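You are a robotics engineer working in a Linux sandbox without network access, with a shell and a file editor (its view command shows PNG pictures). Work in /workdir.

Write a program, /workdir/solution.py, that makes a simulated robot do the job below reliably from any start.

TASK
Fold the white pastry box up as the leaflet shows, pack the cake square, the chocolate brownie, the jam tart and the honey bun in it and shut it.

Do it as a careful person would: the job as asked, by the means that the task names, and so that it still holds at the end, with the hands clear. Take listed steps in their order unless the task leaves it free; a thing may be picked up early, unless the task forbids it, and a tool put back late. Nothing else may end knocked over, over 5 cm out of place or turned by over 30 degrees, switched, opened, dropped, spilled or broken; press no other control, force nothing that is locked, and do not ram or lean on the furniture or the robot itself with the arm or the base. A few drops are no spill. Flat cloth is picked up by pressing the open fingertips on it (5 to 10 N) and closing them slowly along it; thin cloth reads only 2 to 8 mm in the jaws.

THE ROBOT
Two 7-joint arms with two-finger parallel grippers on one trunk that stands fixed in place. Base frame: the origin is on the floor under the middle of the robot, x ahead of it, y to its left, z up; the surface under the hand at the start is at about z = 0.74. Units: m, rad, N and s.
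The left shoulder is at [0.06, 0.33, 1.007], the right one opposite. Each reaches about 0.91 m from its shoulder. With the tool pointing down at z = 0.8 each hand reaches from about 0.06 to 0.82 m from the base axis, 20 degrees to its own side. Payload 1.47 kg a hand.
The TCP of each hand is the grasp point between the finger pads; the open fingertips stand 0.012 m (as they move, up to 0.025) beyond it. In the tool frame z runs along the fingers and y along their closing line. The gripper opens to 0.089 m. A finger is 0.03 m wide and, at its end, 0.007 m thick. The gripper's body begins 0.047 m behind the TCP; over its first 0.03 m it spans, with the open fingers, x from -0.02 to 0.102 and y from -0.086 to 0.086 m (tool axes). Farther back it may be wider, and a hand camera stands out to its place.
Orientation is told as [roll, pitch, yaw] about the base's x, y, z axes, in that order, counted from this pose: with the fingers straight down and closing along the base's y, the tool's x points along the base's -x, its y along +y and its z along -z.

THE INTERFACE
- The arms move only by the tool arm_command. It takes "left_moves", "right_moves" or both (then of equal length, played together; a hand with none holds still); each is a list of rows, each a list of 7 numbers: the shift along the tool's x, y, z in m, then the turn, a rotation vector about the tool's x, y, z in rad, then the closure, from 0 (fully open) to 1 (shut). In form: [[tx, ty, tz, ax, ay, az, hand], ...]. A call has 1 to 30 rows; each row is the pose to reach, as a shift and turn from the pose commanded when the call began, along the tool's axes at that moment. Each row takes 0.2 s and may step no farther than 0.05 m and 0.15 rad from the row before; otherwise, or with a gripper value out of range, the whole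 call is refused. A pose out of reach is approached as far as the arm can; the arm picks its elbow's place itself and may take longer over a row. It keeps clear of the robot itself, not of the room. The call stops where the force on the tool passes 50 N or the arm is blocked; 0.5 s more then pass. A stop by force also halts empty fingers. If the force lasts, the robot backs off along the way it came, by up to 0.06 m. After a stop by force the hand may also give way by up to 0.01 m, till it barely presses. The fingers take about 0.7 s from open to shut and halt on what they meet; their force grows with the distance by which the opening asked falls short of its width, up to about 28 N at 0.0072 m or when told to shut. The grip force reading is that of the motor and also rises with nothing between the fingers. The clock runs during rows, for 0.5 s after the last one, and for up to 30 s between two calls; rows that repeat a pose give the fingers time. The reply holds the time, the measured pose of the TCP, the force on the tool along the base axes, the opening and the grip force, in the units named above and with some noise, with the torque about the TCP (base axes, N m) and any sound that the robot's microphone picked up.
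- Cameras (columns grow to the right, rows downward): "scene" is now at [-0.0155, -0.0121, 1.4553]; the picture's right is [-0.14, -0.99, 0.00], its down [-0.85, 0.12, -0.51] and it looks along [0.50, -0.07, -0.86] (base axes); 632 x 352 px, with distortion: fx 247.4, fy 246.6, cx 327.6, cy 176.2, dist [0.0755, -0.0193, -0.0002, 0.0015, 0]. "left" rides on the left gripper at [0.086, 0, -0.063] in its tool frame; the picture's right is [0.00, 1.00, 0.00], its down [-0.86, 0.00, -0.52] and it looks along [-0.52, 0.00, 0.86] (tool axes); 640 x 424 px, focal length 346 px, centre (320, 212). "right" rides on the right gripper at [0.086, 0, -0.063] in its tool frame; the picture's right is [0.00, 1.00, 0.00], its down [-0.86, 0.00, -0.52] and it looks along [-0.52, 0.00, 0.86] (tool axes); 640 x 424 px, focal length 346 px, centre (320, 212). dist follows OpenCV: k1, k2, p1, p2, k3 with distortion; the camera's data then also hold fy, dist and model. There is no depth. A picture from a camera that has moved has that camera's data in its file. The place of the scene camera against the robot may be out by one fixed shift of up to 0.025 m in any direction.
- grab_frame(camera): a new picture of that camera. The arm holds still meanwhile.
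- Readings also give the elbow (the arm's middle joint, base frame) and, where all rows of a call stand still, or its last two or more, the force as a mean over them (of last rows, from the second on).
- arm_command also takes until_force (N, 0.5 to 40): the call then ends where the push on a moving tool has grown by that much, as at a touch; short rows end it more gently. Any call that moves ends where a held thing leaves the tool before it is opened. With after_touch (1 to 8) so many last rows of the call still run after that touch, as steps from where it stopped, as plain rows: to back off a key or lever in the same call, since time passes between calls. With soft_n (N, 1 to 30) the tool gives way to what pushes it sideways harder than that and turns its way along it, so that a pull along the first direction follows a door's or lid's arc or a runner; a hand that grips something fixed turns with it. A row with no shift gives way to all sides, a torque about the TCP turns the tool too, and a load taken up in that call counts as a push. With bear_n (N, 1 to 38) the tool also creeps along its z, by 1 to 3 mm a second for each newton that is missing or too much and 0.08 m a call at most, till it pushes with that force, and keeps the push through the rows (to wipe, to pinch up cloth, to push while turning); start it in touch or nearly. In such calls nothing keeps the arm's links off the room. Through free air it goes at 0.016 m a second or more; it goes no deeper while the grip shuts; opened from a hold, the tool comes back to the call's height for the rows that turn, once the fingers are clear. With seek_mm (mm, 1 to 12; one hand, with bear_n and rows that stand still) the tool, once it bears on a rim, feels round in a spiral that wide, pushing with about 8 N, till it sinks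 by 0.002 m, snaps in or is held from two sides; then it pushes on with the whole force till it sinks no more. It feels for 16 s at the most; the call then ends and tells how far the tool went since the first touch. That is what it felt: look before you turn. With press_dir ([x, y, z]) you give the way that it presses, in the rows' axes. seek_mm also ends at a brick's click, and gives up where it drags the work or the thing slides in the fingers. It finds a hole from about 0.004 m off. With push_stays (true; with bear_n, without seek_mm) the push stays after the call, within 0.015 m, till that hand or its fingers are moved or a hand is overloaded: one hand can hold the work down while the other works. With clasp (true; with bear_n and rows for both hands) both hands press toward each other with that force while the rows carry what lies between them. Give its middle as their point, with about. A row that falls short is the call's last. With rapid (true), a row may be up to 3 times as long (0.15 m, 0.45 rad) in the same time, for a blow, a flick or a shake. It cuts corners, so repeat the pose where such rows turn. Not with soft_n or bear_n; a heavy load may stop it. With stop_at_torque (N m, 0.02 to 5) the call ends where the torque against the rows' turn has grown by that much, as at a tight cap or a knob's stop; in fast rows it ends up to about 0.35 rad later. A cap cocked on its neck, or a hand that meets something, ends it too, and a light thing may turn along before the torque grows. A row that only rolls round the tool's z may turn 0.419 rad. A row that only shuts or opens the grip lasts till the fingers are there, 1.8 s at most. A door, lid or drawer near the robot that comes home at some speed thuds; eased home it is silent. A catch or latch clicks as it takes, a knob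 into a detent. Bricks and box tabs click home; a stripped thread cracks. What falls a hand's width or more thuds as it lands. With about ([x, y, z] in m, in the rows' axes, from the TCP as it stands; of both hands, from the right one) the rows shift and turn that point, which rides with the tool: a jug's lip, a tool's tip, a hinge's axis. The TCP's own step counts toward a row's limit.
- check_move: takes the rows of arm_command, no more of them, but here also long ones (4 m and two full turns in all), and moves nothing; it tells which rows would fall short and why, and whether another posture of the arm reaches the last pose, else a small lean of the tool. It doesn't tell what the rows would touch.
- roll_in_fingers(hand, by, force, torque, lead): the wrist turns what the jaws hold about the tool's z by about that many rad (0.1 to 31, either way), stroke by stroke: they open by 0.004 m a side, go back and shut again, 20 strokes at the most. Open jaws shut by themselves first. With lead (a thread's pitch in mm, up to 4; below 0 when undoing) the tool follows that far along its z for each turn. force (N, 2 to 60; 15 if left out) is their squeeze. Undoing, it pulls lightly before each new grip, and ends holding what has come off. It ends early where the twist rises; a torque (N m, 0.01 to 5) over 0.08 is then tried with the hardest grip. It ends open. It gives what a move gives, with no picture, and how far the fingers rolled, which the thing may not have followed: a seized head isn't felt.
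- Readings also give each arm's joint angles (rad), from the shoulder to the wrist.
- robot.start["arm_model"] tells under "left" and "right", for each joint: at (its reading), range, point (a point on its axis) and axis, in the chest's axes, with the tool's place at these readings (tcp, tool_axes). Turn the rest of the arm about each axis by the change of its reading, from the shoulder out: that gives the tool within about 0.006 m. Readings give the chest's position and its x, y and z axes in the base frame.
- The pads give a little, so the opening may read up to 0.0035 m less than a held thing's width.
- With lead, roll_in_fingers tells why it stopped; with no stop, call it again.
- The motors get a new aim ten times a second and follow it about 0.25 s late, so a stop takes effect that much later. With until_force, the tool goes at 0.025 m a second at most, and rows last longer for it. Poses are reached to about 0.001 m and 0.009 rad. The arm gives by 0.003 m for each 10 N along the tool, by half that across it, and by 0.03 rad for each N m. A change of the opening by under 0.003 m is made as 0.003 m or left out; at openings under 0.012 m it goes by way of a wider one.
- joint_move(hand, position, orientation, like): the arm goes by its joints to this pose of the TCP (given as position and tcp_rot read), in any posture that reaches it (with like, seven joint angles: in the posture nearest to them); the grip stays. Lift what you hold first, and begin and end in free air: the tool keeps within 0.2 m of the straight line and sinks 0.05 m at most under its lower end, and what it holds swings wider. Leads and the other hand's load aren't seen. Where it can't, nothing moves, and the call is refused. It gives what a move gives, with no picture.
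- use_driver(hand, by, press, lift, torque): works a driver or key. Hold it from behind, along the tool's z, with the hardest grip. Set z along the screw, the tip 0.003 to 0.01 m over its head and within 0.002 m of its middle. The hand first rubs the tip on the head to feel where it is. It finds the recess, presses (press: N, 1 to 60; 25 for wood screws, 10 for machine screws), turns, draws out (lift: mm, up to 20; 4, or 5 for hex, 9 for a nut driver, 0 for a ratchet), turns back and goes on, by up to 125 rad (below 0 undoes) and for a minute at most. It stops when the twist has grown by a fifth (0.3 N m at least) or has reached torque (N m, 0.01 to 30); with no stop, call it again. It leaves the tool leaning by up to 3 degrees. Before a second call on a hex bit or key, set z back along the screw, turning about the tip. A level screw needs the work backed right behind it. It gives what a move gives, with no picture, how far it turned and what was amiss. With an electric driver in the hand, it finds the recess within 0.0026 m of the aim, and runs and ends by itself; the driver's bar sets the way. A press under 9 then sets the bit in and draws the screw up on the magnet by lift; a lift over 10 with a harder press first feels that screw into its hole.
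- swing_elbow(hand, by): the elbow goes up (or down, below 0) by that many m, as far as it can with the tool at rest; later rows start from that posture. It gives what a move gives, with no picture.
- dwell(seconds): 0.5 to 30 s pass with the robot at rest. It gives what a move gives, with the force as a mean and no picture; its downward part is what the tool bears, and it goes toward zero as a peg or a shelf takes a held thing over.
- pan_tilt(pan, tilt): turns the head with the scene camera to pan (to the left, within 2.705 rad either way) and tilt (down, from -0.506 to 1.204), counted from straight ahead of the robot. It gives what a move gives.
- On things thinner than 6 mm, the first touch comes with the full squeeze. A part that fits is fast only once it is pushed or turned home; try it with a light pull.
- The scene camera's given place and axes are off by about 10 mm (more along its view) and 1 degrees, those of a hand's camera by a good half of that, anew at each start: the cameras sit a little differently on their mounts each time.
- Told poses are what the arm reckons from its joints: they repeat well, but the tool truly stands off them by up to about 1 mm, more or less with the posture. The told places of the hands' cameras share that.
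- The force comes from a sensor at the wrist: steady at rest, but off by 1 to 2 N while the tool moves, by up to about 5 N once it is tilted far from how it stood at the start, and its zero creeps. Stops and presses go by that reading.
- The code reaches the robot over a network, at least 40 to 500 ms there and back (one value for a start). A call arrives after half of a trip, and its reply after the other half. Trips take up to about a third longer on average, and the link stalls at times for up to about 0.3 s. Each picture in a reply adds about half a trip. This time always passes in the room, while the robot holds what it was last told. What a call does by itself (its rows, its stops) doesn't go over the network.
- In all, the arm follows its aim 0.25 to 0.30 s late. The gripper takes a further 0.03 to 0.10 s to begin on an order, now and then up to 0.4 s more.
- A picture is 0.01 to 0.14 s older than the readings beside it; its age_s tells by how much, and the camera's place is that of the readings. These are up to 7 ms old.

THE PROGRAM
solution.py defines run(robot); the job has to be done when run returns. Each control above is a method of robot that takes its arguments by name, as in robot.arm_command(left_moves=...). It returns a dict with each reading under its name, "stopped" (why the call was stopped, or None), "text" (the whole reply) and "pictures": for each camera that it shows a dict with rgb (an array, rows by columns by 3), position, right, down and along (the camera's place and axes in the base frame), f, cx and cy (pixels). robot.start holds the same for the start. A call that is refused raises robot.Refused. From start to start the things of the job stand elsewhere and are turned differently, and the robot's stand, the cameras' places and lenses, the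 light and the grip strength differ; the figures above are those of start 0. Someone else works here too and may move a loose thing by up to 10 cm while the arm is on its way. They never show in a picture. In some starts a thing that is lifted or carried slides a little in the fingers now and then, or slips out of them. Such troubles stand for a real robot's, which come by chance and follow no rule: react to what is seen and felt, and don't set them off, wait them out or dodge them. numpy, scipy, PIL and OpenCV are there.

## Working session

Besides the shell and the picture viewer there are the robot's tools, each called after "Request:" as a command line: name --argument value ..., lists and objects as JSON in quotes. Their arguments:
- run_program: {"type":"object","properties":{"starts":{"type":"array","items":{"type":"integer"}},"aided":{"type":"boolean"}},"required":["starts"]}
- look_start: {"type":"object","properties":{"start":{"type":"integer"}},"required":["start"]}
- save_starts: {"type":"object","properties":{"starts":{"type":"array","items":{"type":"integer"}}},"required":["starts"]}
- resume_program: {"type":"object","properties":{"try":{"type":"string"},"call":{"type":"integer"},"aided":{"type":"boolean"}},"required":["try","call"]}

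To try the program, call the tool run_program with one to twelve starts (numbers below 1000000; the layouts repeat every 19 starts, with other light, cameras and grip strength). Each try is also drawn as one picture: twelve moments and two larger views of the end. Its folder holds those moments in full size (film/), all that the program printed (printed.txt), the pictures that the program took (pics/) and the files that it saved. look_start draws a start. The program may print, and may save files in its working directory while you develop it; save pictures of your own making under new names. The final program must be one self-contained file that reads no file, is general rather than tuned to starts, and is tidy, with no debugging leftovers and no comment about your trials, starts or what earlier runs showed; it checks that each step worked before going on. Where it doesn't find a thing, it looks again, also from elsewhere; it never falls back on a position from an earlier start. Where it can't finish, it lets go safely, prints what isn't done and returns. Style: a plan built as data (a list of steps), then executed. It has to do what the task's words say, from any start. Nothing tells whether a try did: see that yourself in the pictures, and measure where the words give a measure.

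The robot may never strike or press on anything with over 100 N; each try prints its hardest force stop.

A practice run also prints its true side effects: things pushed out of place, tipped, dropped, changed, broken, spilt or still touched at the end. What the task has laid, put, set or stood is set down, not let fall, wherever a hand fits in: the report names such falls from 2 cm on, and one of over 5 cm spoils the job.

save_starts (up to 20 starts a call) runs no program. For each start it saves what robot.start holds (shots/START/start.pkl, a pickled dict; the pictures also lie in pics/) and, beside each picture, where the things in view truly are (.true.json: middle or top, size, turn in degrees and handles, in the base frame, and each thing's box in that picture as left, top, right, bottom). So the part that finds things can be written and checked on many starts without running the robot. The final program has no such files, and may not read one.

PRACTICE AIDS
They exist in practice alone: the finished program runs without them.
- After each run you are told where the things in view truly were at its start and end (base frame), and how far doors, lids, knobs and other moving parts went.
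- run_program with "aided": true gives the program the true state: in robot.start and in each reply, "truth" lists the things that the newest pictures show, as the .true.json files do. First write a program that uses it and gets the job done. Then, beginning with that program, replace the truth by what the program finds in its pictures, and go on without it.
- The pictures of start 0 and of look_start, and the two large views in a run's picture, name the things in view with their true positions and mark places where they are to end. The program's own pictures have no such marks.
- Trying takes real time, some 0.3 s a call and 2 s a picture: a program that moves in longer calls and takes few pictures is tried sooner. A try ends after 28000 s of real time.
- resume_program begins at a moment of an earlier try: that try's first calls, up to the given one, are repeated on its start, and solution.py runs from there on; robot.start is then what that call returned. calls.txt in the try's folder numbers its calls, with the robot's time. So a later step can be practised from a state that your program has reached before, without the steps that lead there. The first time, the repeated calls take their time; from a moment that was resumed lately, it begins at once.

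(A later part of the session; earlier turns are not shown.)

```bash
cd /workdir && sed -n 268,425p src/c_job.py
```

```text
    arms.ease_off("left")


def fold_ear(job, end, way, hand):
    """Pushes an ear round with shut fingers, then squeezes it flat on its side so that it stays square."""
    box, arms, R, sx, z = job.box, job.arms, slanted(hand), END[end][0], 25
    shaft = (50 - z) / -R[2, 2]
    outline = np.array([R @ (15 * a, b * half, -back) for a in (-1, 1) for b in (-1, 1)
                        for back, half in ((0, 4), (shaft, 11))])[:, :2]
    lead = -(outline[:, 1] * way).min()

    def push(angle, off=0):
        along, normal = np.array([-sx * sin(angle), way * cos(angle)]), np.array([sx * cos(angle), way * sin(angle)])
        depth = outline @ normal
        touch = np.average(outline, axis=0, weights=np.exp((depth.min() - depth) / 2))
        p = np.array([85 * sx, 83.2 * way]) + (38 - touch @ along) * along + (CARD / 2 + off - depth.min()) * normal
        return box.tip((*p, z), R)

    def astride(x, beyond, gap, ask=None):
        return box.tip((sx * x, way * (83.2 + beyond + lead), z), R, gap, ask)

    ready = push(10, 14 + 49 * cos(job.state[end + " side"]))
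    arms.travel(**{hand: ready.raised(60)})
    arms.move(step=20, **{hand: [ready] + [push(angle) for angle in np.linspace(10, 115, 7)]
                          + [astride(50, 15, 0), astride(52, 42, 0)]})
    arms.move(step=20, **{hand: [astride(68, 42, 30)] + [astride(85, 42, 58)] * 2
                          + [astride(85, -28, 58), astride(84, -33, 40), astride(83, -36, 20)] + [astride(82, -36, 6, 0)] * 3})
    arms.move(step=30, **{hand: [astride(84, -33, 40)] + [astride(85, -28, 58)] * 2
                          + [astride(85, 20, 58), astride(85, 20, 58).raised(60)]})


def fold_near_back_ear(job):
    hold_down(job, "right", (45, -235), slanted("right"))
    fold_ear(job, "near", -1, "left")
    job.arms.ease_off("right")


def fold_far_back_ear(job):
    hold_down(job, "left", (0, 55 if job.state["front wall"] < 10 else 35), slanted("left"))
    fold_ear(job, "far", -1, "right")
    job.arms.ease_off("left")


def fold_front_ear(job, end):
    job.arms.travel(left=job.box.tip((100 * END[end][0], 170, 110), slanted("left")))
    hold_down(job, "right", (0, -62), STEEP)
    fold_ear(job, end, 1, "left")
    job.arms.ease_off("right")


# ------------------------------------------------------------------------ front and back walls

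def spoke(angle):
    return cos(angle) * Y + sin(angle) * UP


def pitch_tray(job, grip, hinge, angles):
    """Takes the tray by its far side and tips it over a hinge, which the table then creases."""
    box, arms = job.box, job.arms
    arms.travel(right=grip(40, 40).raised(65))
    arms.move(right=[grip(40, 40), grip(15, 15)] + [grip(3, 0)] * 3)
    check_pinch(job, "right", "the far side")
    tipped = [box.swung(grip(3, 0), hinge, X, angle).raised(1) for angle in (0, *angles)]
    arms.move(right=tipped[1:] + tipped[-1:] * 2)
    arms.move(right=tipped[-2::-1] + [grip(30, 30), grip(40, 40), grip(40, 40), grip(40, 40).raised(68)])


def crease_front_wall(job):
    def grip(gap, ask):
        return job.box.tip((82.3, 50, 23.5), slanted("right", 2), gap, ask)

    stand_by(job, "left")
    pitch_tray(job, grip, FRONT_HINGE, (-8, -16, -24, -32, -42))


def refold_back_ears(job):
    """An ear that has been pushed out is in the back wall's way."""
    for fold in (fold_near_back_ear, fold_far_back_ear):
        fold(job)
        job.measure()


def crease_back_wall(job):
    def grip(gap, ask):
        return job.box.tip((81.5, 5, 24), axes(-spoke(45), -Y), gap, ask)

    job.arms.travel(left=job.box.tip((-40, 330, 200), slanted("left")))
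    pitch_tray(job, grip, BACK_HINGE, (15, 30, 45, 60, 75, 90, 96))


def raise_front_wall(job):
    """Hooks the front flap up, pinches it at the wall's top and bends the inner wall inward."""
    box, arms, first = job.box, job.arms, job.state["front wall"]

    def hook(angle, bite, lean, gap, depth=12):
        R = crosswise(lean)
        return box.tip(FRONT_HINGE + (102 - bite) * spoke(angle) + depth * R[:, 2], R, gap, pad=Y)

    def pinch(wall, inner, gap=3, ask=0, r=-1):
        return job.box.tip(FRONT_HINGE + 49.2 * spoke(wall) + r * spoke(inner), crosswise(90 - inner), gap, ask)

    start = hook(first, -9, 22, 50)
    arms.travel(left=start.raised(80))
    hold_down(job, "right", (0, -59), STEEP, 22)
    lift = [(25, 3, 22, 50), (35, 3, 22, 45), (45, 3, 25, 40), (55, 4, 25, 35, 14), (65, 4, 22, 26, 22)]
    arms.move(step=20, left=[start.raised(20), start, start, hook(first, 3, 22, 50)] + [hook(*a) for a in lift if a[0] > first]
              + [pinch(75, 72, 20, 20, 20), pinch(82, 80, 14, 14), pinch(82, 82, 12, 12)] + [pinch(82, 82)] * 3)
    check_pinch(job, "left", "the front wall")
    arms.move(left=[pinch(96, 96)] * 3)
    arms.ease_off("right", 80)
    nearer = job.tray_place(min(box.x, max(380, job.edge.x + 75)), max(box.y, -180))
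    job.state.update(x=nearer.x, y=nearer.y, yaw=min(box.yaw, np.interp(nearer.y, (-215, -180), (-6, 0))))
    arms.move(left=pinch(92, 94), right=job.box.tip((60, -270, 150), axes(-UP, -Y)))
    arms.move(left=[pinch(70, 96), pinch(50, 100), pinch(42, 120)] + [pinch(36, 140)] * 3)
    arms.move(left=[pinch(48, 115), pinch(50, 100), pinch(50, 100, 30, 30)] + [pinch(50, 100, 40, 40)] * 2
              + [pinch(50, 100, 40, 40, 90)])


def brace_sides(job):
    """Stands the right fingertips on both back ears and draws them together, which holds the sides upright."""
    def ear_top(end, t):
        side = job.state[end + " side"] + t * (92 - job.state[end + " side"])
        up, inward = cos(side) * END[end] + sin(side) * UP, cos(side) * UP - sin(side) * END[end]
        return 81.5 * END[end] - 89 * Y + CARD / 2 * UP + 40.5 * up + 51 * inward

    def on_ears(t, higher):
        far, near = ear_top("far", t), ear_top("near", t)
        return job.box.tip((far + near) / 2 + higher * UP, axes(np.cross(Y, far - near), -Y), min(88.5, far[0] - near[0]))

    job.arms.travel(right=on_ears(0, 50))
    job.arms.move(step=10, right=[on_ears(0, 10), on_ears(0, 1)] + [on_ears(t, -1) for t in (0, 0.2, 0.4, 0.6, 0.8, 1, 1)])
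    job.arms.bear("right", 13)


def roll_inner_wall(job):
    """Stands the front wall up, rolls the inner wall over the ears and rocks its tabs home into their slots."""
    box, arms = job.box, job.arms

    def outer(wall, r, lean, gap=74):
        return box.tip(FRONT_HINGE + r * spoke(wall) + CARD / 2 * spoke(wall - 90), crosswise(lean), gap, pad=Y)

    def inner(angle, lean=0):
        top = min(88, angle - 90 if angle < 160 else 70 + 0.4 * (angle - 160))
        p = FRONT_HINGE + 49.2 * UP + 6.6 * spoke(90 + top) + 39 * spoke(angle) + CARD / 2 * spoke(angle - 90)
        return box.tip(p, crosswise(lean), (87 - p[1]) / cos(lean), pad=-Y)

    def rock(lean, y, z=17, ask=0, gap=16):
        return box.tip((0, y, z), crosswise(lean), gap, ask)

    ready = outer(job.state["front wall"] - 13, 50, 40)
    arms.travel(left=ready.shifted(box.R @ (0, 15, 80)))
    arms.move(left=[ready.shifted(box.R @ (0, 15, 0)), ready])
    brace_sides(job)
    arms.move(step=20, left=[outer(55, 46, 42), outer(65, 45, 45), outer(78, 44, 52)] + [outer(93, 43, 60)] * 2)
    arms.move(step=20, left=[outer(93, 43, 60, 58), inner(141, 48), inner(170, 22), inner(195), inner(210)] + [inner(225)] * 2)
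    clicks = arms.clicks
    arms.move(step=20, left=[inner(235), inner(243), rock(0, 75), rock(0, 75)])
    for _ in range(3):
```

```bash
cd /workdir && cat src/b2_things.py src/dev.py src/dev2.py mk lf lg
```

```text
# ------------------------------------------------------------- table, leaflet and pastries

def level_grid(xs, ys, z):
    return np.stack([*np.meshgrid(xs, ys, indexing="ij"), np.full((len(xs), len(ys)), float(z))], axis=-1)


def colours_at(view, grid, state):
    """Log brightness, red over green and green over blue at a grid of points; nan where unseen."""
    colours = cv2.remap(view.tones, view.project(grid, state).astype(np.float32), None, cv2.INTER_LINEAR)
    colours[~view.shows(grid, state)] = np.nan
    return colours


def wood_tone(view, state):
    tones = colours_at(view, level_grid(np.arange(200, 700, 5), np.arange(-500, 450, 5), 0), state)
    tones = tones[np.isfinite(tones[..., 0])]
    return np.median(tones[np.abs(tones[:, 1] - np.percentile(tones[:, 1], 85) + 0.04) < 0.08], axis=0)


def find_wood_edge(views, state, xs, ys, wood_beyond):
    """The straight edge across x at which the table's wood begins or ends, and how many mm of it are seen."""
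    woods, best = [wood_tone(view, state) for view in views], (0, None)
    for yaw in np.arange(-12, 12.1, 0.5):
        frame = Frame(0, ys.mean(), yaw)
        grid = frame.at(level_grid(xs, ys - ys.mean(), 0))
        tones = np.array([colours_at(view, grid, state) - wood for view, wood in zip(views, woods)])
        wooden = np.clip(1.3 + (tones[..., 1] + tones[..., 2] - 0.3 * np.abs(tones[..., 0])) / 0.25, 0, 1)
        step = np.nan_to_num(wooden[:, 4:] - wooden[:, :-4]) * (1 if wood_beyond else -1)
        score = np.tanh(step / 0.5).mean(axis=(0, 2)) * np.ptp(ys)
        top = np.flatnonzero((score > 0.8 * score.max()) & (np.abs(np.arange(len(score)) - score.argmax()) < 5))
        if score.max() > best[0]:
            best = (score.max(), Frame(*frame.at((np.average(xs[2:-2][top], weights=score[top]), 0, 0))[:2], yaw))
    return best[1], best[0]


def turned_shape(profile):
    return np.array([(r * cos(a), r * sin(a), z) for r, z in profile for a in range(0, 360, 10)])


# grips: the openings that hold it without a dent, one for each of its widths;
# period: the turn that leaves its shape as it was, 0 if it is round;
# tones: the least and the greatest brightness, red over green and green over blue, against the table's wood;
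# sharpness: the share of its outline that stands out against the wood; nuts: how many show on its top at least.
Pastry = namedtuple("Pastry", "name grips period tones corners sharpness nuts", defaults=(0.8, 0))
BROWNIE = Pastry("chocolate brownie", (44, 38), 180, [(-1.1, -0.2, -0.35), (0.1, 0.04, 0.04)], block(46.5, 40.5, 21.5), 0.45, 5)
BUN = Pastry("honey bun", (47,), 0, [(-0.35, 0.09, 0.15), (0.6, 0.35, 0.8)], turned_shape([(23, 2), (25.5, 8), (22, 16), (14, 22)]))
TART = Pastry("jam tart", (45.5,), 0, [(-0.9, 0.0, -0.8), (0.7, 1.4, -0.17)], turned_shape([(21, 0), (24.6, 21)]))
CAKE = Pastry("cake square", (41.5,), 90, [(-0.3, -0.15, 0.15), (0.9, 0.05, 0.45)], block(44.5, 44.5, 24))
PASTRIES = (BROWNIE, BUN, TART, CAKE)


def nut_spots(tones):
    """Marks the small spots that are brighter and no bluer than what lies round them."""
    ring = np.abs(np.hypot(*np.mgrid[-2:3, -2:3]) - 2) < 0.5
    red, yellow = tones @ np.float32((1, 2 / 3, 1 / 3)), tones @ np.float32((0, 1, 1))
    return ((red > rank_filter(red, 8, footprint=ring) + 0.11) & (yellow > rank_filter(yellow, 8, footprint=ring) - 0.01)
            & (red == cv2.dilate(red, np.ones((3, 3)))))


def find_pastry(view, state, pastry, xs, ys, z=0):
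    """The place of a pastry that stands at height z within this grid of 2 mm, or None."""
    tones = (colours_at(view, level_grid(xs, ys, z + 20), state) - wood_tone(view, state)).astype(np.float32)
    smooth = cv2.medianBlur(np.nan_to_num(tones), 5)
    amiss = (smooth - np.clip(smooth, *pastry.tones)) / (0.08, 0.03, 0.04)
    alike = np.exp(-0.5 * (amiss ** 2).sum(axis=-1)) * np.isfinite(tones[..., 0])
    radius = np.hypot(*np.mgrid[-44:45:2, -44:45:2])

    def mean(image, inner, outer):
        ring = (radius >= inner) & (radius < outer)
        return cv2.filter2D(image, -1, ring / ring.sum(), borderType=cv2.BORDER_CONSTANT)

    core = mean(alike, 0, 17)
    if pastry.nuts:
        nuts = mean(nut_spots(np.nan_to_num(tones)) * alike, 0, 25) * (radius < 25).sum()
        match = core * nuts * (nuts > pastry.nuts)
    else:
        sharp = np.nan_to_num(np.tanh((np.linalg.norm(np.gradient(tones, axis=(0, 1)), axis=(0, 3)) / 0.12) ** 2))
        match = core * (1 - 0.8 * mean(alike, 33, 44)) * mean(sharp, 0, 30)
    match = cv2.GaussianBlur(match, (0, 0), 2)
    peaks = np.argwhere((match == cv2.dilate(match, np.ones((15, 15)))) & (core > 0.4) & (match > 0.02))
    for i, j in sorted(peaks, key=lambda peak: -match[tuple(peak)])[:4]:
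        place, share = fit_pastry(view, state, pastry, Frame(xs[i], ys[j], 0), z)
        if share > pastry.sharpness and (pastry not in (BUN, CAKE) or looks_round(view, state, place, z) == (pastry is BUN)):
            return place
    return None


def looks_round(view, state, place, z):
    """Tells the bun from the cake square, which is much the same colour."""
    return fit_pastry(view, state, BUN, place, z)[1] > fit_pastry(view, state, CAKE, place, z)[1] + 0.06


def fit_pastry(view, state, pastry, place, z=0, in_sight=0.95):
    """Lays the pastry's outline on the picture's edges; gives its place and the share of outline found."""
    slopes = np.stack(np.gradient(cv2.GaussianBlur(view.tones, (0, 0), 1.0) * np.float32((1, 3, 3)), axis=(0, 1))[::-1], axis=-1)

    def best_near(frame, spread, pitch):
        corners = frame.at(pastry.corners) + z * UP
        pixels = view.project(corners, state)
        hull = cv2.convexHull(pixels.astype(np.float32), returnPoints=False).ravel()
        sides = [(a, b, int(np.linalg.norm(pixels[a] - pixels[b]) / 4) + 1) for a, b in zip(hull, np.roll(hull, -1))]
        points = np.array([corners[a] + (corners[b] - corners[a]) * (k + 0.5) / n for a, b, n in sides for k in range(n)])
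        normals = np.array([unit((pixels[b] - pixels[a])[::-1] * (1, -1)) for a, b, n in sides for _ in range(n)])
        seen = view.shows(points, state)
        steps = np.arange(-spread, spread + 0.01, pitch)
        shifts = level_grid(steps, steps, 0).reshape(-1, 3)
        at = view.project(points + shifts[:, None], state).astype(np.float32)
        slope = sum(cv2.remap(slopes[..., k], at, None, cv2.INTER_LINEAR) * normals[:, k:k + 1] for k in (0, 1))
        slope = uniform_filter1d(slope, max(3, len(points) // 12), axis=1, mode="wrap")
        score = (np.tanh(np.linalg.norm(slope, axis=-1) / 0.08) * seen).sum(axis=1) / max(seen.sum(), in_sight * len(seen))
        return score.max(), Frame(*(frame.origin + shifts[score.argmax()])[:2], frame.yaw)

    def best(frames, spread, pitch):
        return max((best_near(frame, spread, pitch) for frame in frames), key=lambda found: found[0])

    _, place = best([Frame(place.x, place.y, yaw) for yaw in range(0, max(pastry.period, 1), 4)], 12, 1.2)
    share, place = best([Frame(place.x, place.y, place.yaw + by) for by in (range(-3, 4) if pastry.period else [0])], 1.5, 0.3)
    return place, share


# ---- development overlay
import pickle, time
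np.set_printoptions(precision=1, suppress=True, linewidth=200)
TRUTH = {}
SHORT = {'left side':'far side','right side':'near side','left front ear':'far front ear','right front ear':'near front ear','left back ear':'far back ear','right back ear':'near back ear','front wall':'front wall','wall top':'wall top','inner wall':'inner wall','back wall':'back wall','lid':'lid','left lid wing':'far wing','right lid wing':'near wing','lid flap':'flap'}
def abbr(n): return ''.join(w[0] for w in n.split()) if ' ' in n else n
def log(*a):
    with open('log.txt', 'a') as f: f.write(' '.join(map(str, a)) + '\n')
def true_state(T=None):
    T = TRUTH if T is None else T
    s = {b: T[a]['now'] for a, b in SHORT.items() if a in T}
    if 'white pastry box' in T:
        b = T['white pastry box']; s.update(x=b['centre'][0]*1000, y=b['centre'][1]*1000, yaw=b['yaw'] % 360 - 180, tilt=b['tilt'])
    return s
def fmt(s): return ' '.join(f'{abbr(k)}={v:.0f}' for k, v in s.items() if isinstance(k, str) and (abs(v) > 2.5 or k in ('yaw',)))
def fresh(r): return {x['name'].replace('white pastry box ', ''): x for x in r.get('truth') or []}
class Spy:
    def __init__(s, r, n=0):
        s.r, s.n, s.start, s.tag, s.last = r, n, r.start, '', r.start
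        TRUTH.update(fresh(r.start)); s.recent = {}
    def __getattr__(s, k):
        f = getattr(s.r, k)
        if not callable(f) or k == 'Refused': return f
        def g(**a):
            s.n += 1; r = f(**a); TRUTH.update(fresh(r))
            if 'left_tcp_rot' in r: s.last = r
            if k != 'grab_frame': s.recent = {}
            else:
                s.recent.update(fresh(r))
                p = dict(r['pictures'][a['camera']]); p['rgb'] = cv2.imencode('.png', p['rgb'])[1]
                with open('views.pkl', 'ab') as o:
                    pickle.dump(dict(n=s.n, tag=s.tag, cam=a['camera'], pic=p, truth=fresh(r), all=dict(TRUTH), reply={k: v for k, v in s.last.items() if k not in ('pictures', 'truth')}), o)
            return r
        return g

# ---- development hooks
import sys, traceback, base64
SPY = None
def extra(r):
    skip = ('time', 'left_', 'right_', 'chest', 'head', 'left joints', 'right joints')
    return ' | '.join(l for l in r['text'].split('\n') if not l.startswith(skip))
_send = Arms.send
def send(A, batch, options):
    before = dict(TRUTH); done = _send(A, batch, options); f = sys._getframe(2)
    while f.f_code.co_name in ('travel', 'bear', 'ease_off', 'hold_down'): f = f.f_back
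    B = JOB.box if 'x' in JOB.state else ROOM; t = true_state(fresh(A.reply)); o = true_state(before); s = ''
    for h in (HANDS if globals().get('BOTH') else batch):
        q = A.pose(h); s += f" {h[0].upper()}{B.local(q.p + q.R[:, 2] * tip_reach(A.gap(h))).round().astype(int).tolist()}F{(B.R.T @ A.reply[h + '_contact_force']).round().astype(int).tolist()}g{A.gap(h):.0f}/{A.grip(h):.{int(A.grip(h) < 5 and A.grip(h) > 0.3)}f}".replace(', ', ',')
    ch = ' '.join(f'{abbr(k)}={v:.0f}' for k, v in t.items() if k not in ('x', 'y', 'yaw') and abs(v - o.get(k, 0)) > 1.5)
    d = f" d{B.local(np.array([t['x'], t['y'], 0]))[:2].round().astype(int).tolist()}{t['yaw'] - B.yaw:+.0f}".replace(', ', ',') if 'x' in t else ''
    log(f'   {SPY.n} {f.f_code.co_name[:12]}:{f.f_lineno - f.f_code.co_firstlineno}{s} {ch}{d} {extra(A.reply)[:200]}')
    return done
Arms.send = send
_measure = Job.measure
def measure(job, folds=()):
    try: _measure(job, folds)
    finally:
        t = true_state(SPY.recent); SPY.recent = {}
        err = {k: job.state[k] - v for k, v in t.items() if k in job.state}
        log('  seen', fmt(job.state), '| true', fmt(t), '| err', ' '.join(f'{abbr(k)}={v:.1f}' for k, v in err.items() if abs(v) > (1.5 if k in ('x', 'y') else 0.9 if k == 'yaw' else 3)))
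        if CHEAT and t:
            bad = {k: t[k] for k, v in err.items() if abs(v) > (3.5 if k in ('x', 'y') else 2 if k == 'yaw' else 5)}
            if bad: log('  CHEAT', list(bad)); job.state.update(bad)
Job.measure = measure
_failed = Failed.__init__
def failed(e, *a):
    _failed(e, *a); log('  !!', *a)
Failed.__init__ = failed
_held = held_offset
def held_offset(job, p):
    SPY.tag = 'held' + p.name; o = _held(job, p); t = SPY.recent.get(p.name)
    log('  held', o[:2], 'true', t and (np.array(t['centre']) * 1000 - TABLE - job.arms.pose('left').tip), 'F', job.arms.grip('left')); return o
_look = look_into_tray
def look_into_tray(job):
    SPY.tag = 'tray'; r = _look(job)
    log('  tray', {k[-4:]: (job.box.local(job.places[k].origin)[:2].round(), k in TRUTH and job.box.local(np.array(TRUTH[k]['centre']) * 1000)[:2].round()) for k in r}); return r
_carry_out = carry_out
def carry_out(job, step):
    i = PLAN.index(step)
    if not FROM <= i <= TO: return
    SPY.tag = f'{i}'; log(f'== {i} {step.name} after call {SPY.n} t={SPY.last["time"]}')
    with open('jobs.pkl', 'ab') as o: pickle.dump((SPY.n, i, dict(state=job.state, back=job.leaflet and (job.leaflet.x, job.leaflet.y, job.leaflet.yaw), edge=job.edge and (job.edge.x, job.edge.y, job.edge.yaw), places={k: (v.x, v.y, v.yaw) for k, v in job.places.items()}, aim={h: (a.p, a.R, a.gap) for h, a in job.arms.aim.items()})), o)
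    try: _carry_out(job, step)
    except Exception as e:
        log('FAILED', repr(e), '' if isinstance(e, Failed) else traceback.format_exc()); raise Failed('dev') from None
    if i == 0: log('  edge', job.edge.x, job.edge.yaw, 'leaflet', job.leaflet.origin, job.leaflet.yaw, fmt(job.state), '| true', fmt(true_state()))
    if i == 1: log('  places', {k[:4]: ((v.origin - np.array(TRUTH[k]['centre']) * 1000)[:2].round() if k in TRUTH else v.origin.round()) for k, v in job.places.items()})
_init = Job.__init__
def init(job, robot):
    global JOB, SPY
    SPY = Spy(robot, AT); _init(job, SPY); JOB = job
    if SAVED:
        d = pickle.loads(base64.b64decode(SAVED)); job.state, job.leaflet = d['state'], Frame(*d['back']); job.edge = Frame(*d['edge'])
        job.places = {k: Frame(*v) for k, v in d['places'].items()}; job.arms.aim = {h: Pose(*a) for h, a in d['aim'].items()}
Job.__init__ = init
_run = run
def run(robot):
    _run(robot); log('== end', SPY.n, fmt(true_state()))
#!/usr/bin/env python3
# mk [final] | mk dev [from=RUN:STEP] [to=N] [cheat=0/1]
import sys,glob,pickle,base64,py_compile
a=dict(x.split('=') for x in sys.argv[2:]); rd=lambda f:open('/workdir/src/'+f).read()
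src=''.join(rd(f) for f in('a_core.py','b_vision.py','b2_things.py','c_job.py','d_plan.py'))
if sys.argv[1]=='dev':
    at,fr,saved=0,0,''
    if 'from' in a:
        run,step=a['from'].split(':'); d=glob.glob(f'/workdir/runs/{run}*')[0]
        with open(d+'/jobs.pkl','rb') as f:
            while True:
                at,fr,j=pickle.load(f)
                if fr==int(step): break
        saved=base64.b64encode(pickle.dumps(j)).decode(); print('resume',d.split('/')[-1],'call',at)
    src+=rd('dev.py')+f"AT,FROM,TO,CHEAT,SAVED={at},{fr},{a.get('to',99)},{a.get('cheat',1)},'{saved}'\n"+rd('dev2.py')+(rd(a['exp']) if 'exp' in a else '')
open('/workdir/solution.py','w').write(src); py_compile.compile('/workdir/solution.py',doraise=True)
#!/bin/bash
# lf RUN : only the troubles and the steps' call numbers
for d in /workdir/runs/$1*; do echo "## $(basename $d): $(grep -E '^== |!!|^FAILED' $d/log.txt | sed -E 's/^== ([0-9]+) .* after call ([0-9]+).*/\1@\2/; s/^  !! /!/; s/^== end ([0-9]+).*/end@\1/' | cut -c1-70 | paste -sd' ')"; done
#!/bin/bash
# lg RUN [STEP...] : summary lines, or all lines of these steps
d=$(ls -d /workdir/runs/$1* | head -1); shift
if [ -z "$1" ]; then grep -v '^   [0-9]' $d/log.txt | sed -E 's/^  seen .*\| true/  true/; s/ after call/ @/' | cut -c1-${W:-170} | paste -sd' ' | sed 's/ == /\n/g' | sed -E 's/ +/ /g; s/^([0-9]+) [^@]*@ ([0-9]+) t=[0-9.]+/\1@\2/'; else
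for s in "$@"; do sed -n "/^== $s /,/^== $((s+1)) /p" $d/log.txt | grep -v "^== $((s+1)) " | sed -E 's/^  seen .*\| true/  true/; s/the commanded pose.*//' | cut -c1-${W:-200}; done; fi
```

```bash
cd /workdir && W=230 ./lg 066_start1 10 11 | head -60; echo; W=230 ./lg 066_start2 11 | head -20; echo; W=230 ./lg 066_start3 11 | head -12
```

```text
== 10 raise the front wall after call 106 t=234.6
   107 raise_front_:12 L[-1,164,113]F[-1,0,0]g50/0  d[0,-2]+0 stops so far: 1, the hardest at 50 N
   108 raise_front_:13 R[1,-51,100]F[0,0,0]g0/23  d[0,-2]+0 stops so far: 1, the hardest at 50 N
   109 raise_front_:13 R[0,-50,6]F[0,0,0]g0/23  d[0,-2]+0 stops so far: 1, the hardest at 50 N
   110 raise_front_:13 R[1,-50,3]F[-5,-1,17]g0/22  d[0,-3]+0 stops so far: 1, the hardest at 50 N
   111 raise_front_:15 L[0,93,50]F[0,2,1]g3/24 fw=80 d[1,-2]+0 stops so far: 1, the hardest at 50 N
   112 raise_front_:18 L[0,82,51]F[1,3,2]g3/25 ffe=103 nfe=100 fw=93 d[1,-2]+0 stops so far: 1, the hardest at 50 N
   113 raise_front_:19 R[0,-51,77]F[0,0,0]g0/23 ffe=92 nfe=92 fw=90 wt=5 d[0,-7]+0 stops so far: 1, the hardest at 50 N
   114 raise_front_:22 L[0,84,50]F[0,-1,1]g3/25 R[60,-269,149]F[0,0,0]g0/23 fw=81 wt=10 iw=3 d[0,-11]+0 stops so far: 1, the hardest at 50 N
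   115 raise_front_:23 L[1,126,34]F[1,0,12]g4/26 fw=41 wt=90 iw=8 d[2,2]+0 stops so far: 1, the hardest at 50 N
   116 raise_front_:24 L[-1,102,127]F[0,-1,0]g40/0 fw=45 wt=47 iw=1 d[0,-3]+0 stops so far: 1, the hardest at 50 N
   117 look_down:4 L[-3,83,193]F[-1,0,0]g89/0 R[17,-152,205]F[0,0,0]g89/0  d[0,-3]+0 stops so far: 1, the hardest at 50 N
  true ns=73 ffe=92 nfe=91 fbe=97 nbe=92 fw=45 wt=47 bw=4 x=380 y=-183 yaw=-2 | err ffe=12.3 nfe=12.7 wt=-3.7
== 11 roll the inner wall over the ears after call 120 t=276.0
   121 roll_inner_w:16 L[0,115,132]F[-2,-1,0]g76/0  d[-1,-1]+0 stops so far: 1, the hardest at 50 N
   122 roll_inner_w:17 L[0,100,52]F[-1,-1,0]g76/0  d[-1,-1]+0 stops so far: 1, the hardest at 50 N
   123 brace_sides:11 R[-2,-89,105]F[-1,0,0]g89/0  d[-1,-1]+0 stops so far: 1, the hardest at 50 N
   124 brace_sides:12 R[1,-88,42]F[-1,0,7]g58/0.6 fs=91 ns=92 d[0,-1]+0 stops so far: 1, the hardest at 50 N
   125 brace_sides:13 R[2,-88,39]F[0,0,10]g59/1.7  d[0,-1]+0 stops so far: 1, the hardest at 50 N
   126 roll_inner_w:19 L[0,67,76]F[-2,1,0]g73/0.9 fw=90 d[0,-2]+0 stops so far: 1, the hardest at 50 N
   127 roll_inner_w:20 L[1,64,41]F[-7,3,23]g55/27 ffe=124 fbe=111 fw=81 wt=90 iw=14 d[-1,-5]-1 stops so far: 1, the hardest at 50 N
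   128 roll_inner_w:22 L[1,64,40]F[-7,-3,30]g55/28  d[-1,-5]-1 stops so far: 1, the hardest at 50 N
   129 roll_inner_w:32 L[1,67,34]F[-3,-8,18]g53/23 ffe=118 fbe=109 nbe=91 fw=75 iw=20 d[-1,-3]-1 stops so far: 1, the hardest at 50 N
   130 roll_inner_w:32 L[1,75,26]F[-4,-2,12]g50/26 nbe=88 fw=81 wt=30 iw=84 d[-2,1]-1 stops so far: 1, the hardest at 50 N
   131 roll_inner_w:32 L[2,81,25]F[-3,5,12]g49/24 fs=90 ffe=88 nbe=92 fw=63 wt=32 iw=89 d[-2,-3]-2 stops so far: 1, the hardest at 50 N
   132 roll_inner_w:32 L[1,79,24]F[-4,2,14]g48/27 ffe=94 fbe=111 fw=68 wt=23 iw=99 d[-2,-4]-2 stops so far: 1, the hardest at 50 N
   133 roll_inner_w:32 L[1,78,24]F[-4,7,15]g48/27  d[-2,-4]-2 stops so far: 1, the hardest at 50 N
   134 roll_inner_w:32 L[1,79,24]F[-4,0,18]g48/28 ffe=89 nfe=89 d[-2,-4]-2 stops so far: 1, the hardest at 50 N
   135 roll_inner_w:32 L[1,81,21]F[-5,4,17]g48/28 ffe=96 wt=26 iw=95 d[-2,-4]-2 stops so far: 1, the hardest at 50 N
   136 roll_inner_w:32 L[2,81,20]F[-5,4,15]g49/28 ffe=104 fbe=113 fw=67 wt=29 iw=93 d[-2,-5]-2 stops so far: 1, the hardest at 50 N
   137 roll_inner_w:32 L[0,77,20]F[-2,1,4]g48/28 fs=88 ffe=86 fbe=123 nbe=104 fw=49 d[-4,-14]-2 stops so far: 1, the hardest at 50 N
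   138 roll_inner_w:32 L[0,76,21]F[-2,-2,2]g50/27 fs=92 ffe=129 fw=62 d[-4,-13]-2 stops so far: 1, the hardest at 50 N
   139 roll_inner_w:32 L[-1,80,19]F[-4,1,2]g48/28 fs=89 ffe=94 fw=50 d[-5,-12]-2 stops so far: 1, the hardest at 50 N
   140 roll_inner_w:32 L[-1,78,20]F[-4,0,6]g48/28 ffe=133 nfe=92 fw=58 d[-5,-12]-2 stops so far: 1, the hardest at 50 N
   141 roll_inner_w:32 L[0,76,20]F[-3,3,7]g48/28 nbe=103 d[-4,-14]-2 stops so far: 1, the hardest at 50 N
   142 roll_inner_w:32 L[0,77,20]F[-3,-4,10]g48/28 ffe=126 d[-4,-14]-2 stops so far: 1, the hardest at 50 N
   143 roll_inner_w:32 L[1,81,13]F[0,-2,3]g34/25 fs=76 ns=77 ffe=92 fbe=131 fw=52 wt=45 iw=50 d[-6,-25]-1 stops so far: 1, the hardest at 50 N | stopped in row 3 (left hand): the held thing left the tool; 
   144 roll_inner_w:32 L[1,82,13]F[0,-2,5]g35/25  d[-6,-24]-1 stops so far: 1, the hardest at 50 N
   145 roll_inner_w:32 L[-1,80,18]F[-5,1,15]g28/26 fw=59 wt=38 iw=36 d[-8,-23]-1 stops so far: 1, the hardest at 50 N
   146 roll_inner_w:32 L[2,79,19]F[-1,2,7]g14/28 fbe=136 nbe=110 fw=46 wt=31 iw=22 d[-7,-33]-2 stops so far: 1, the hardest at 50 N
   147 roll_inner_w:32 L[2,74,26]F[-2,-2,14]g13/28 nbe=107 fw=63 wt=32 iw=19 d[-7,-31]-2 stops so far: 1, the hardest at 50 N
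   148 roll_inner_w:32 L[2,78,22]F[-3,-1,9]g13/27 fw=51 iw=18 d[-7,-31]-2 stops so far: 1, the hardest at 50 N
   149 roll_inner_w:32 L[4,77,25]F[-3,1,21]g12/28 fbe=130 nbe=92 fw=60 iw=16 d[-5,-29]-1 stops so far: 1, the hardest at 50 N
   150 roll_inner_w:32 L[-1,77,14]F[0,-1,0]g26/0 fbe=131 fw=43 wt=45 iw=36 d[-4,-34]+1 stops so far: 1, the hardest at 50 N
   151 roll_inner_w:32 L[2,80,17]F[-1,-1,10]g20/28 fw=47 wt=42 iw=27 d[-5,-30]-1 stops so far: 1, the hardest at 50 N
   152 roll_inner_w:32 L[2,79,21]F[-3,1,18]g19/27 fw=56 iw=25 d[-4,-29]+0 stops so far: 1, the hardest at 50 N
   153 roll_inner_w:32 L[3,78,21]F[-1,0,18]g18/24  d[-4,-29]-1 stops so far: 1, the hardest at 50 N
   154 roll_inner_w:35 L[0,83,59]F[0,0,1]g3/25 fbe=100 fw=17 wt=39 iw=35 d[-1,-54]+0 stops so far: 1, the hardest at 50 N
   155 roll_inner_w:37 L[0,80,39]F[-7,4,23]g4/26 fbe=98 fw=-0 wt=8 iw=90 d[-1,-57]+0 stops so far: 1, the hardest at 50 N
   156 roll_inner_w:38 L[0,83,107]F[0,-1,-1]g3/25 fw=16 wt=27 iw=36 bw=10 tilt=12 d[-2,-47]+0 stops so far: 1, the hardest at 50 N
   157 roll_inner_w:39 R[0,-89,39]F[0,0,0]g58/0  d[-2,-47]+0 stops so far: 1, the hardest at 50 N
   158 roll_inner_w:40 R[1,-89,119]F[0,0,0]g58/0  d[-2,-48]+0 stops so far: 1, the hardest at 50 N
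   159 look_down:4 L[-3,84,194]F[-1,-1,0]g89/0 R[16,-151,209]F[0,0,0]g88/0 bw=3 tilt=0 d[-3,-45]-1 stops so far: 1, the hardest at 50 N
   163 look_down:4 L[26,109,243]F[-1,-1,0]g89/0 R[44,-113,259]F[0,0,0]g88/0  d[-3,-45]-1 stops so far: 1, the hardest at 50 N
   166 look_down:4 L[-22,43,283]F[-2,-1,-1]g89/0 R[-4,-171,298]F[0,0,0]g88/0  d[-3,-45]-1 stops so far: 1, the hardest at 50 N
  true fs=73 ns=75 ffe=91 nfe=91 fbe=97 nbe=92 fw=18 wt=27 iw=36 bw=3 x=376 y=-227 yaw=-3 | err ffe=12.7 nfe=13.1 fw=16.2 wt=14.5 iw=-36.7 y=2.3
   169 roll_inner_w:16 L[0,120,122]F[-2,-1,-1]g74/0  d[0,-2]+0 stops so far: 1, the hardest at 50 N
   170 roll_inner_w:17 L[0,106,41]F[-1,-1,-1]g74/0  d[-1,-4]+0 stops so far: 1, the hardest at 50 N
   171 brace_sides:11 R[1,-88,105]F[0,0,0]g88/0  d[-1,-4]+0 stops so far: 1, the hardest at 50 N
   172 brace_sides:12 R[2,-89,42]F[0,0,6]g58/0.5 fs=92 ns=91 d[-1,-4]+0 stops so far: 1, the hardest at 50 N

== 11 roll the inner wall over the ears after call 120 t=235.9
   121 roll_inner_w:16 L[0,115,133]F[0,2,0]g74/0  d[0,-1]-0 
   122 roll_inner_w:17 L[0,100,53]F[0,1,-1]g74/0  d[0,-1]-0 
   123 brace_sides:11 R[-2,-89,105]F[0,0,0]g89/0  d[0,-1]-0 
   124 brace_sides:12 R[2,-89,42]F[1,0,6]g58/0.6 fs=92 ns=90 d[0,-1]-0 
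   125 brace_sides:13 R[2,-88,39]F[0,0,10]g60/2.3 ns=92 d[0,-1]-0 
   126 roll_inner_w:19 L[-1,68,77]F[0,4,2]g74/1.0 fw=89 d[0,-1]-0 
   127 roll_inner_w:20 L[1,68,28]F[0,-2,2]g36/1.1 fbe=93 nbe=93 wt=95 iw=34 d[0,-2]-0 stopped in row 14 (left hand): the held thing left the tool; 
   128 roll_inner_w:20 L[1,69,26]F[1,0,4]g36/0.6 wt=97 d[0,-2]-0 
   129 roll_inner_w:22 L[1,76,19]F[1,1,5]g21/26 ffe=91 wt=95 iw=64 d[0,-2]-0 
   130 roll_inner_w:32 L[1,76,20]F[0,-1,7]g19/21 ffe=90 wt=93 iw=68 d[0,-2]-0 
   131 roll_inner_w:32 L[1,77,23]F[-2,2,11]g20/23 fw=90 wt=87 iw=74 d[0,-2]-0 
   132 roll_inner_w:32 L[1,78,22]F[0,0,0]g16/20 nbe=100 fw=89 wt=81 iw=86 d[0,-2]-0 stopped in row 4 (right hand): the held thing left the tool; 
   133 roll_inner_w:32 L[1,78,22]F[0,0,7]g16/20  d[0,-2]-0 
   134 roll_inner_w:32 L[2,79,22]F[-3,3,13]g12/28 wt=71 iw=103 d[0,-3]-0 
   135 roll_inner_w:32 L[0,75,16]F[1,-2,0]g26/1.1 fw=88 wt=69 iw=89 d[0,-3]-0 
   136 roll_inner_w:32 L[0,82,13]F[-2,-1,4]g9/28 fbe=93 nbe=99 fw=90 iw=110 d[-1,-1]-0 
   137 roll_inner_w:32 L[1,82,15]F[-2,5,6]g12/27 fbe=94 wt=77 iw=104 d[0,-2]-1 
   138 roll_inner_w:32 L[1,82,15]F[-2,5,7]g12/28 wt=80 iw=101 d[-1,-2]-1 heard: click, click
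   139 roll_inner_w:35 L[0,82,61]F[1,1,-1]g0/23  d[-1,-2]-1 

== 11 roll the inner wall over the ears after call 134 t=270.3
   135 roll_inner_w:16 L[0,114,133]F[0,1,-1]g74/0  d[0,-1]+0 
   136 roll_inner_w:17 L[0,99,53]F[0,0,-1]g74/0  d[0,-1]+0 
   137 brace_sides:11 R[-2,-89,104]F[1,0,0]g89/0  d[0,-1]+0 
   138 brace_sides:12 R[0,-88,39]F[0,0,4]g57/0 fs=90 ns=91 d[0,-1]+0 
   139 brace_sides:13 R[2,-88,34]F[1,0,8]g59/1.5 fs=92 d[0,-1]+0 
   140 roll_inner_w:19 L[0,68,77]F[-1,2,0]g74/1.2 fw=88 d[0,-1]+0 
   141 roll_inner_w:20 L[2,68,30]F[-1,0,2]g36/0 nbe=94 fw=90 wt=98 iw=27 d[0,-2]+0 stopped in row 14 (left hand): the held thing left the tool; 
   142 roll_inner_w:20 L[1,68,25]F[1,-1,2]g37/1.5 iw=33 d[0,-2]+0 
   143 roll_inner_w:22 L[1,76,19]F[-1,2,7]g21/22 wt=96 iw=62 d[0,-2]+0 
   144 roll_inner_w:32 L[1,75,20]F[1,-3,5]g20/22  d[0,-3]+0 
   145 roll_inner_w:32 L[1,76,22]F[-3,1,11]g21/21 fw=90 wt=89 iw=70 d[0,-3]+0 
```

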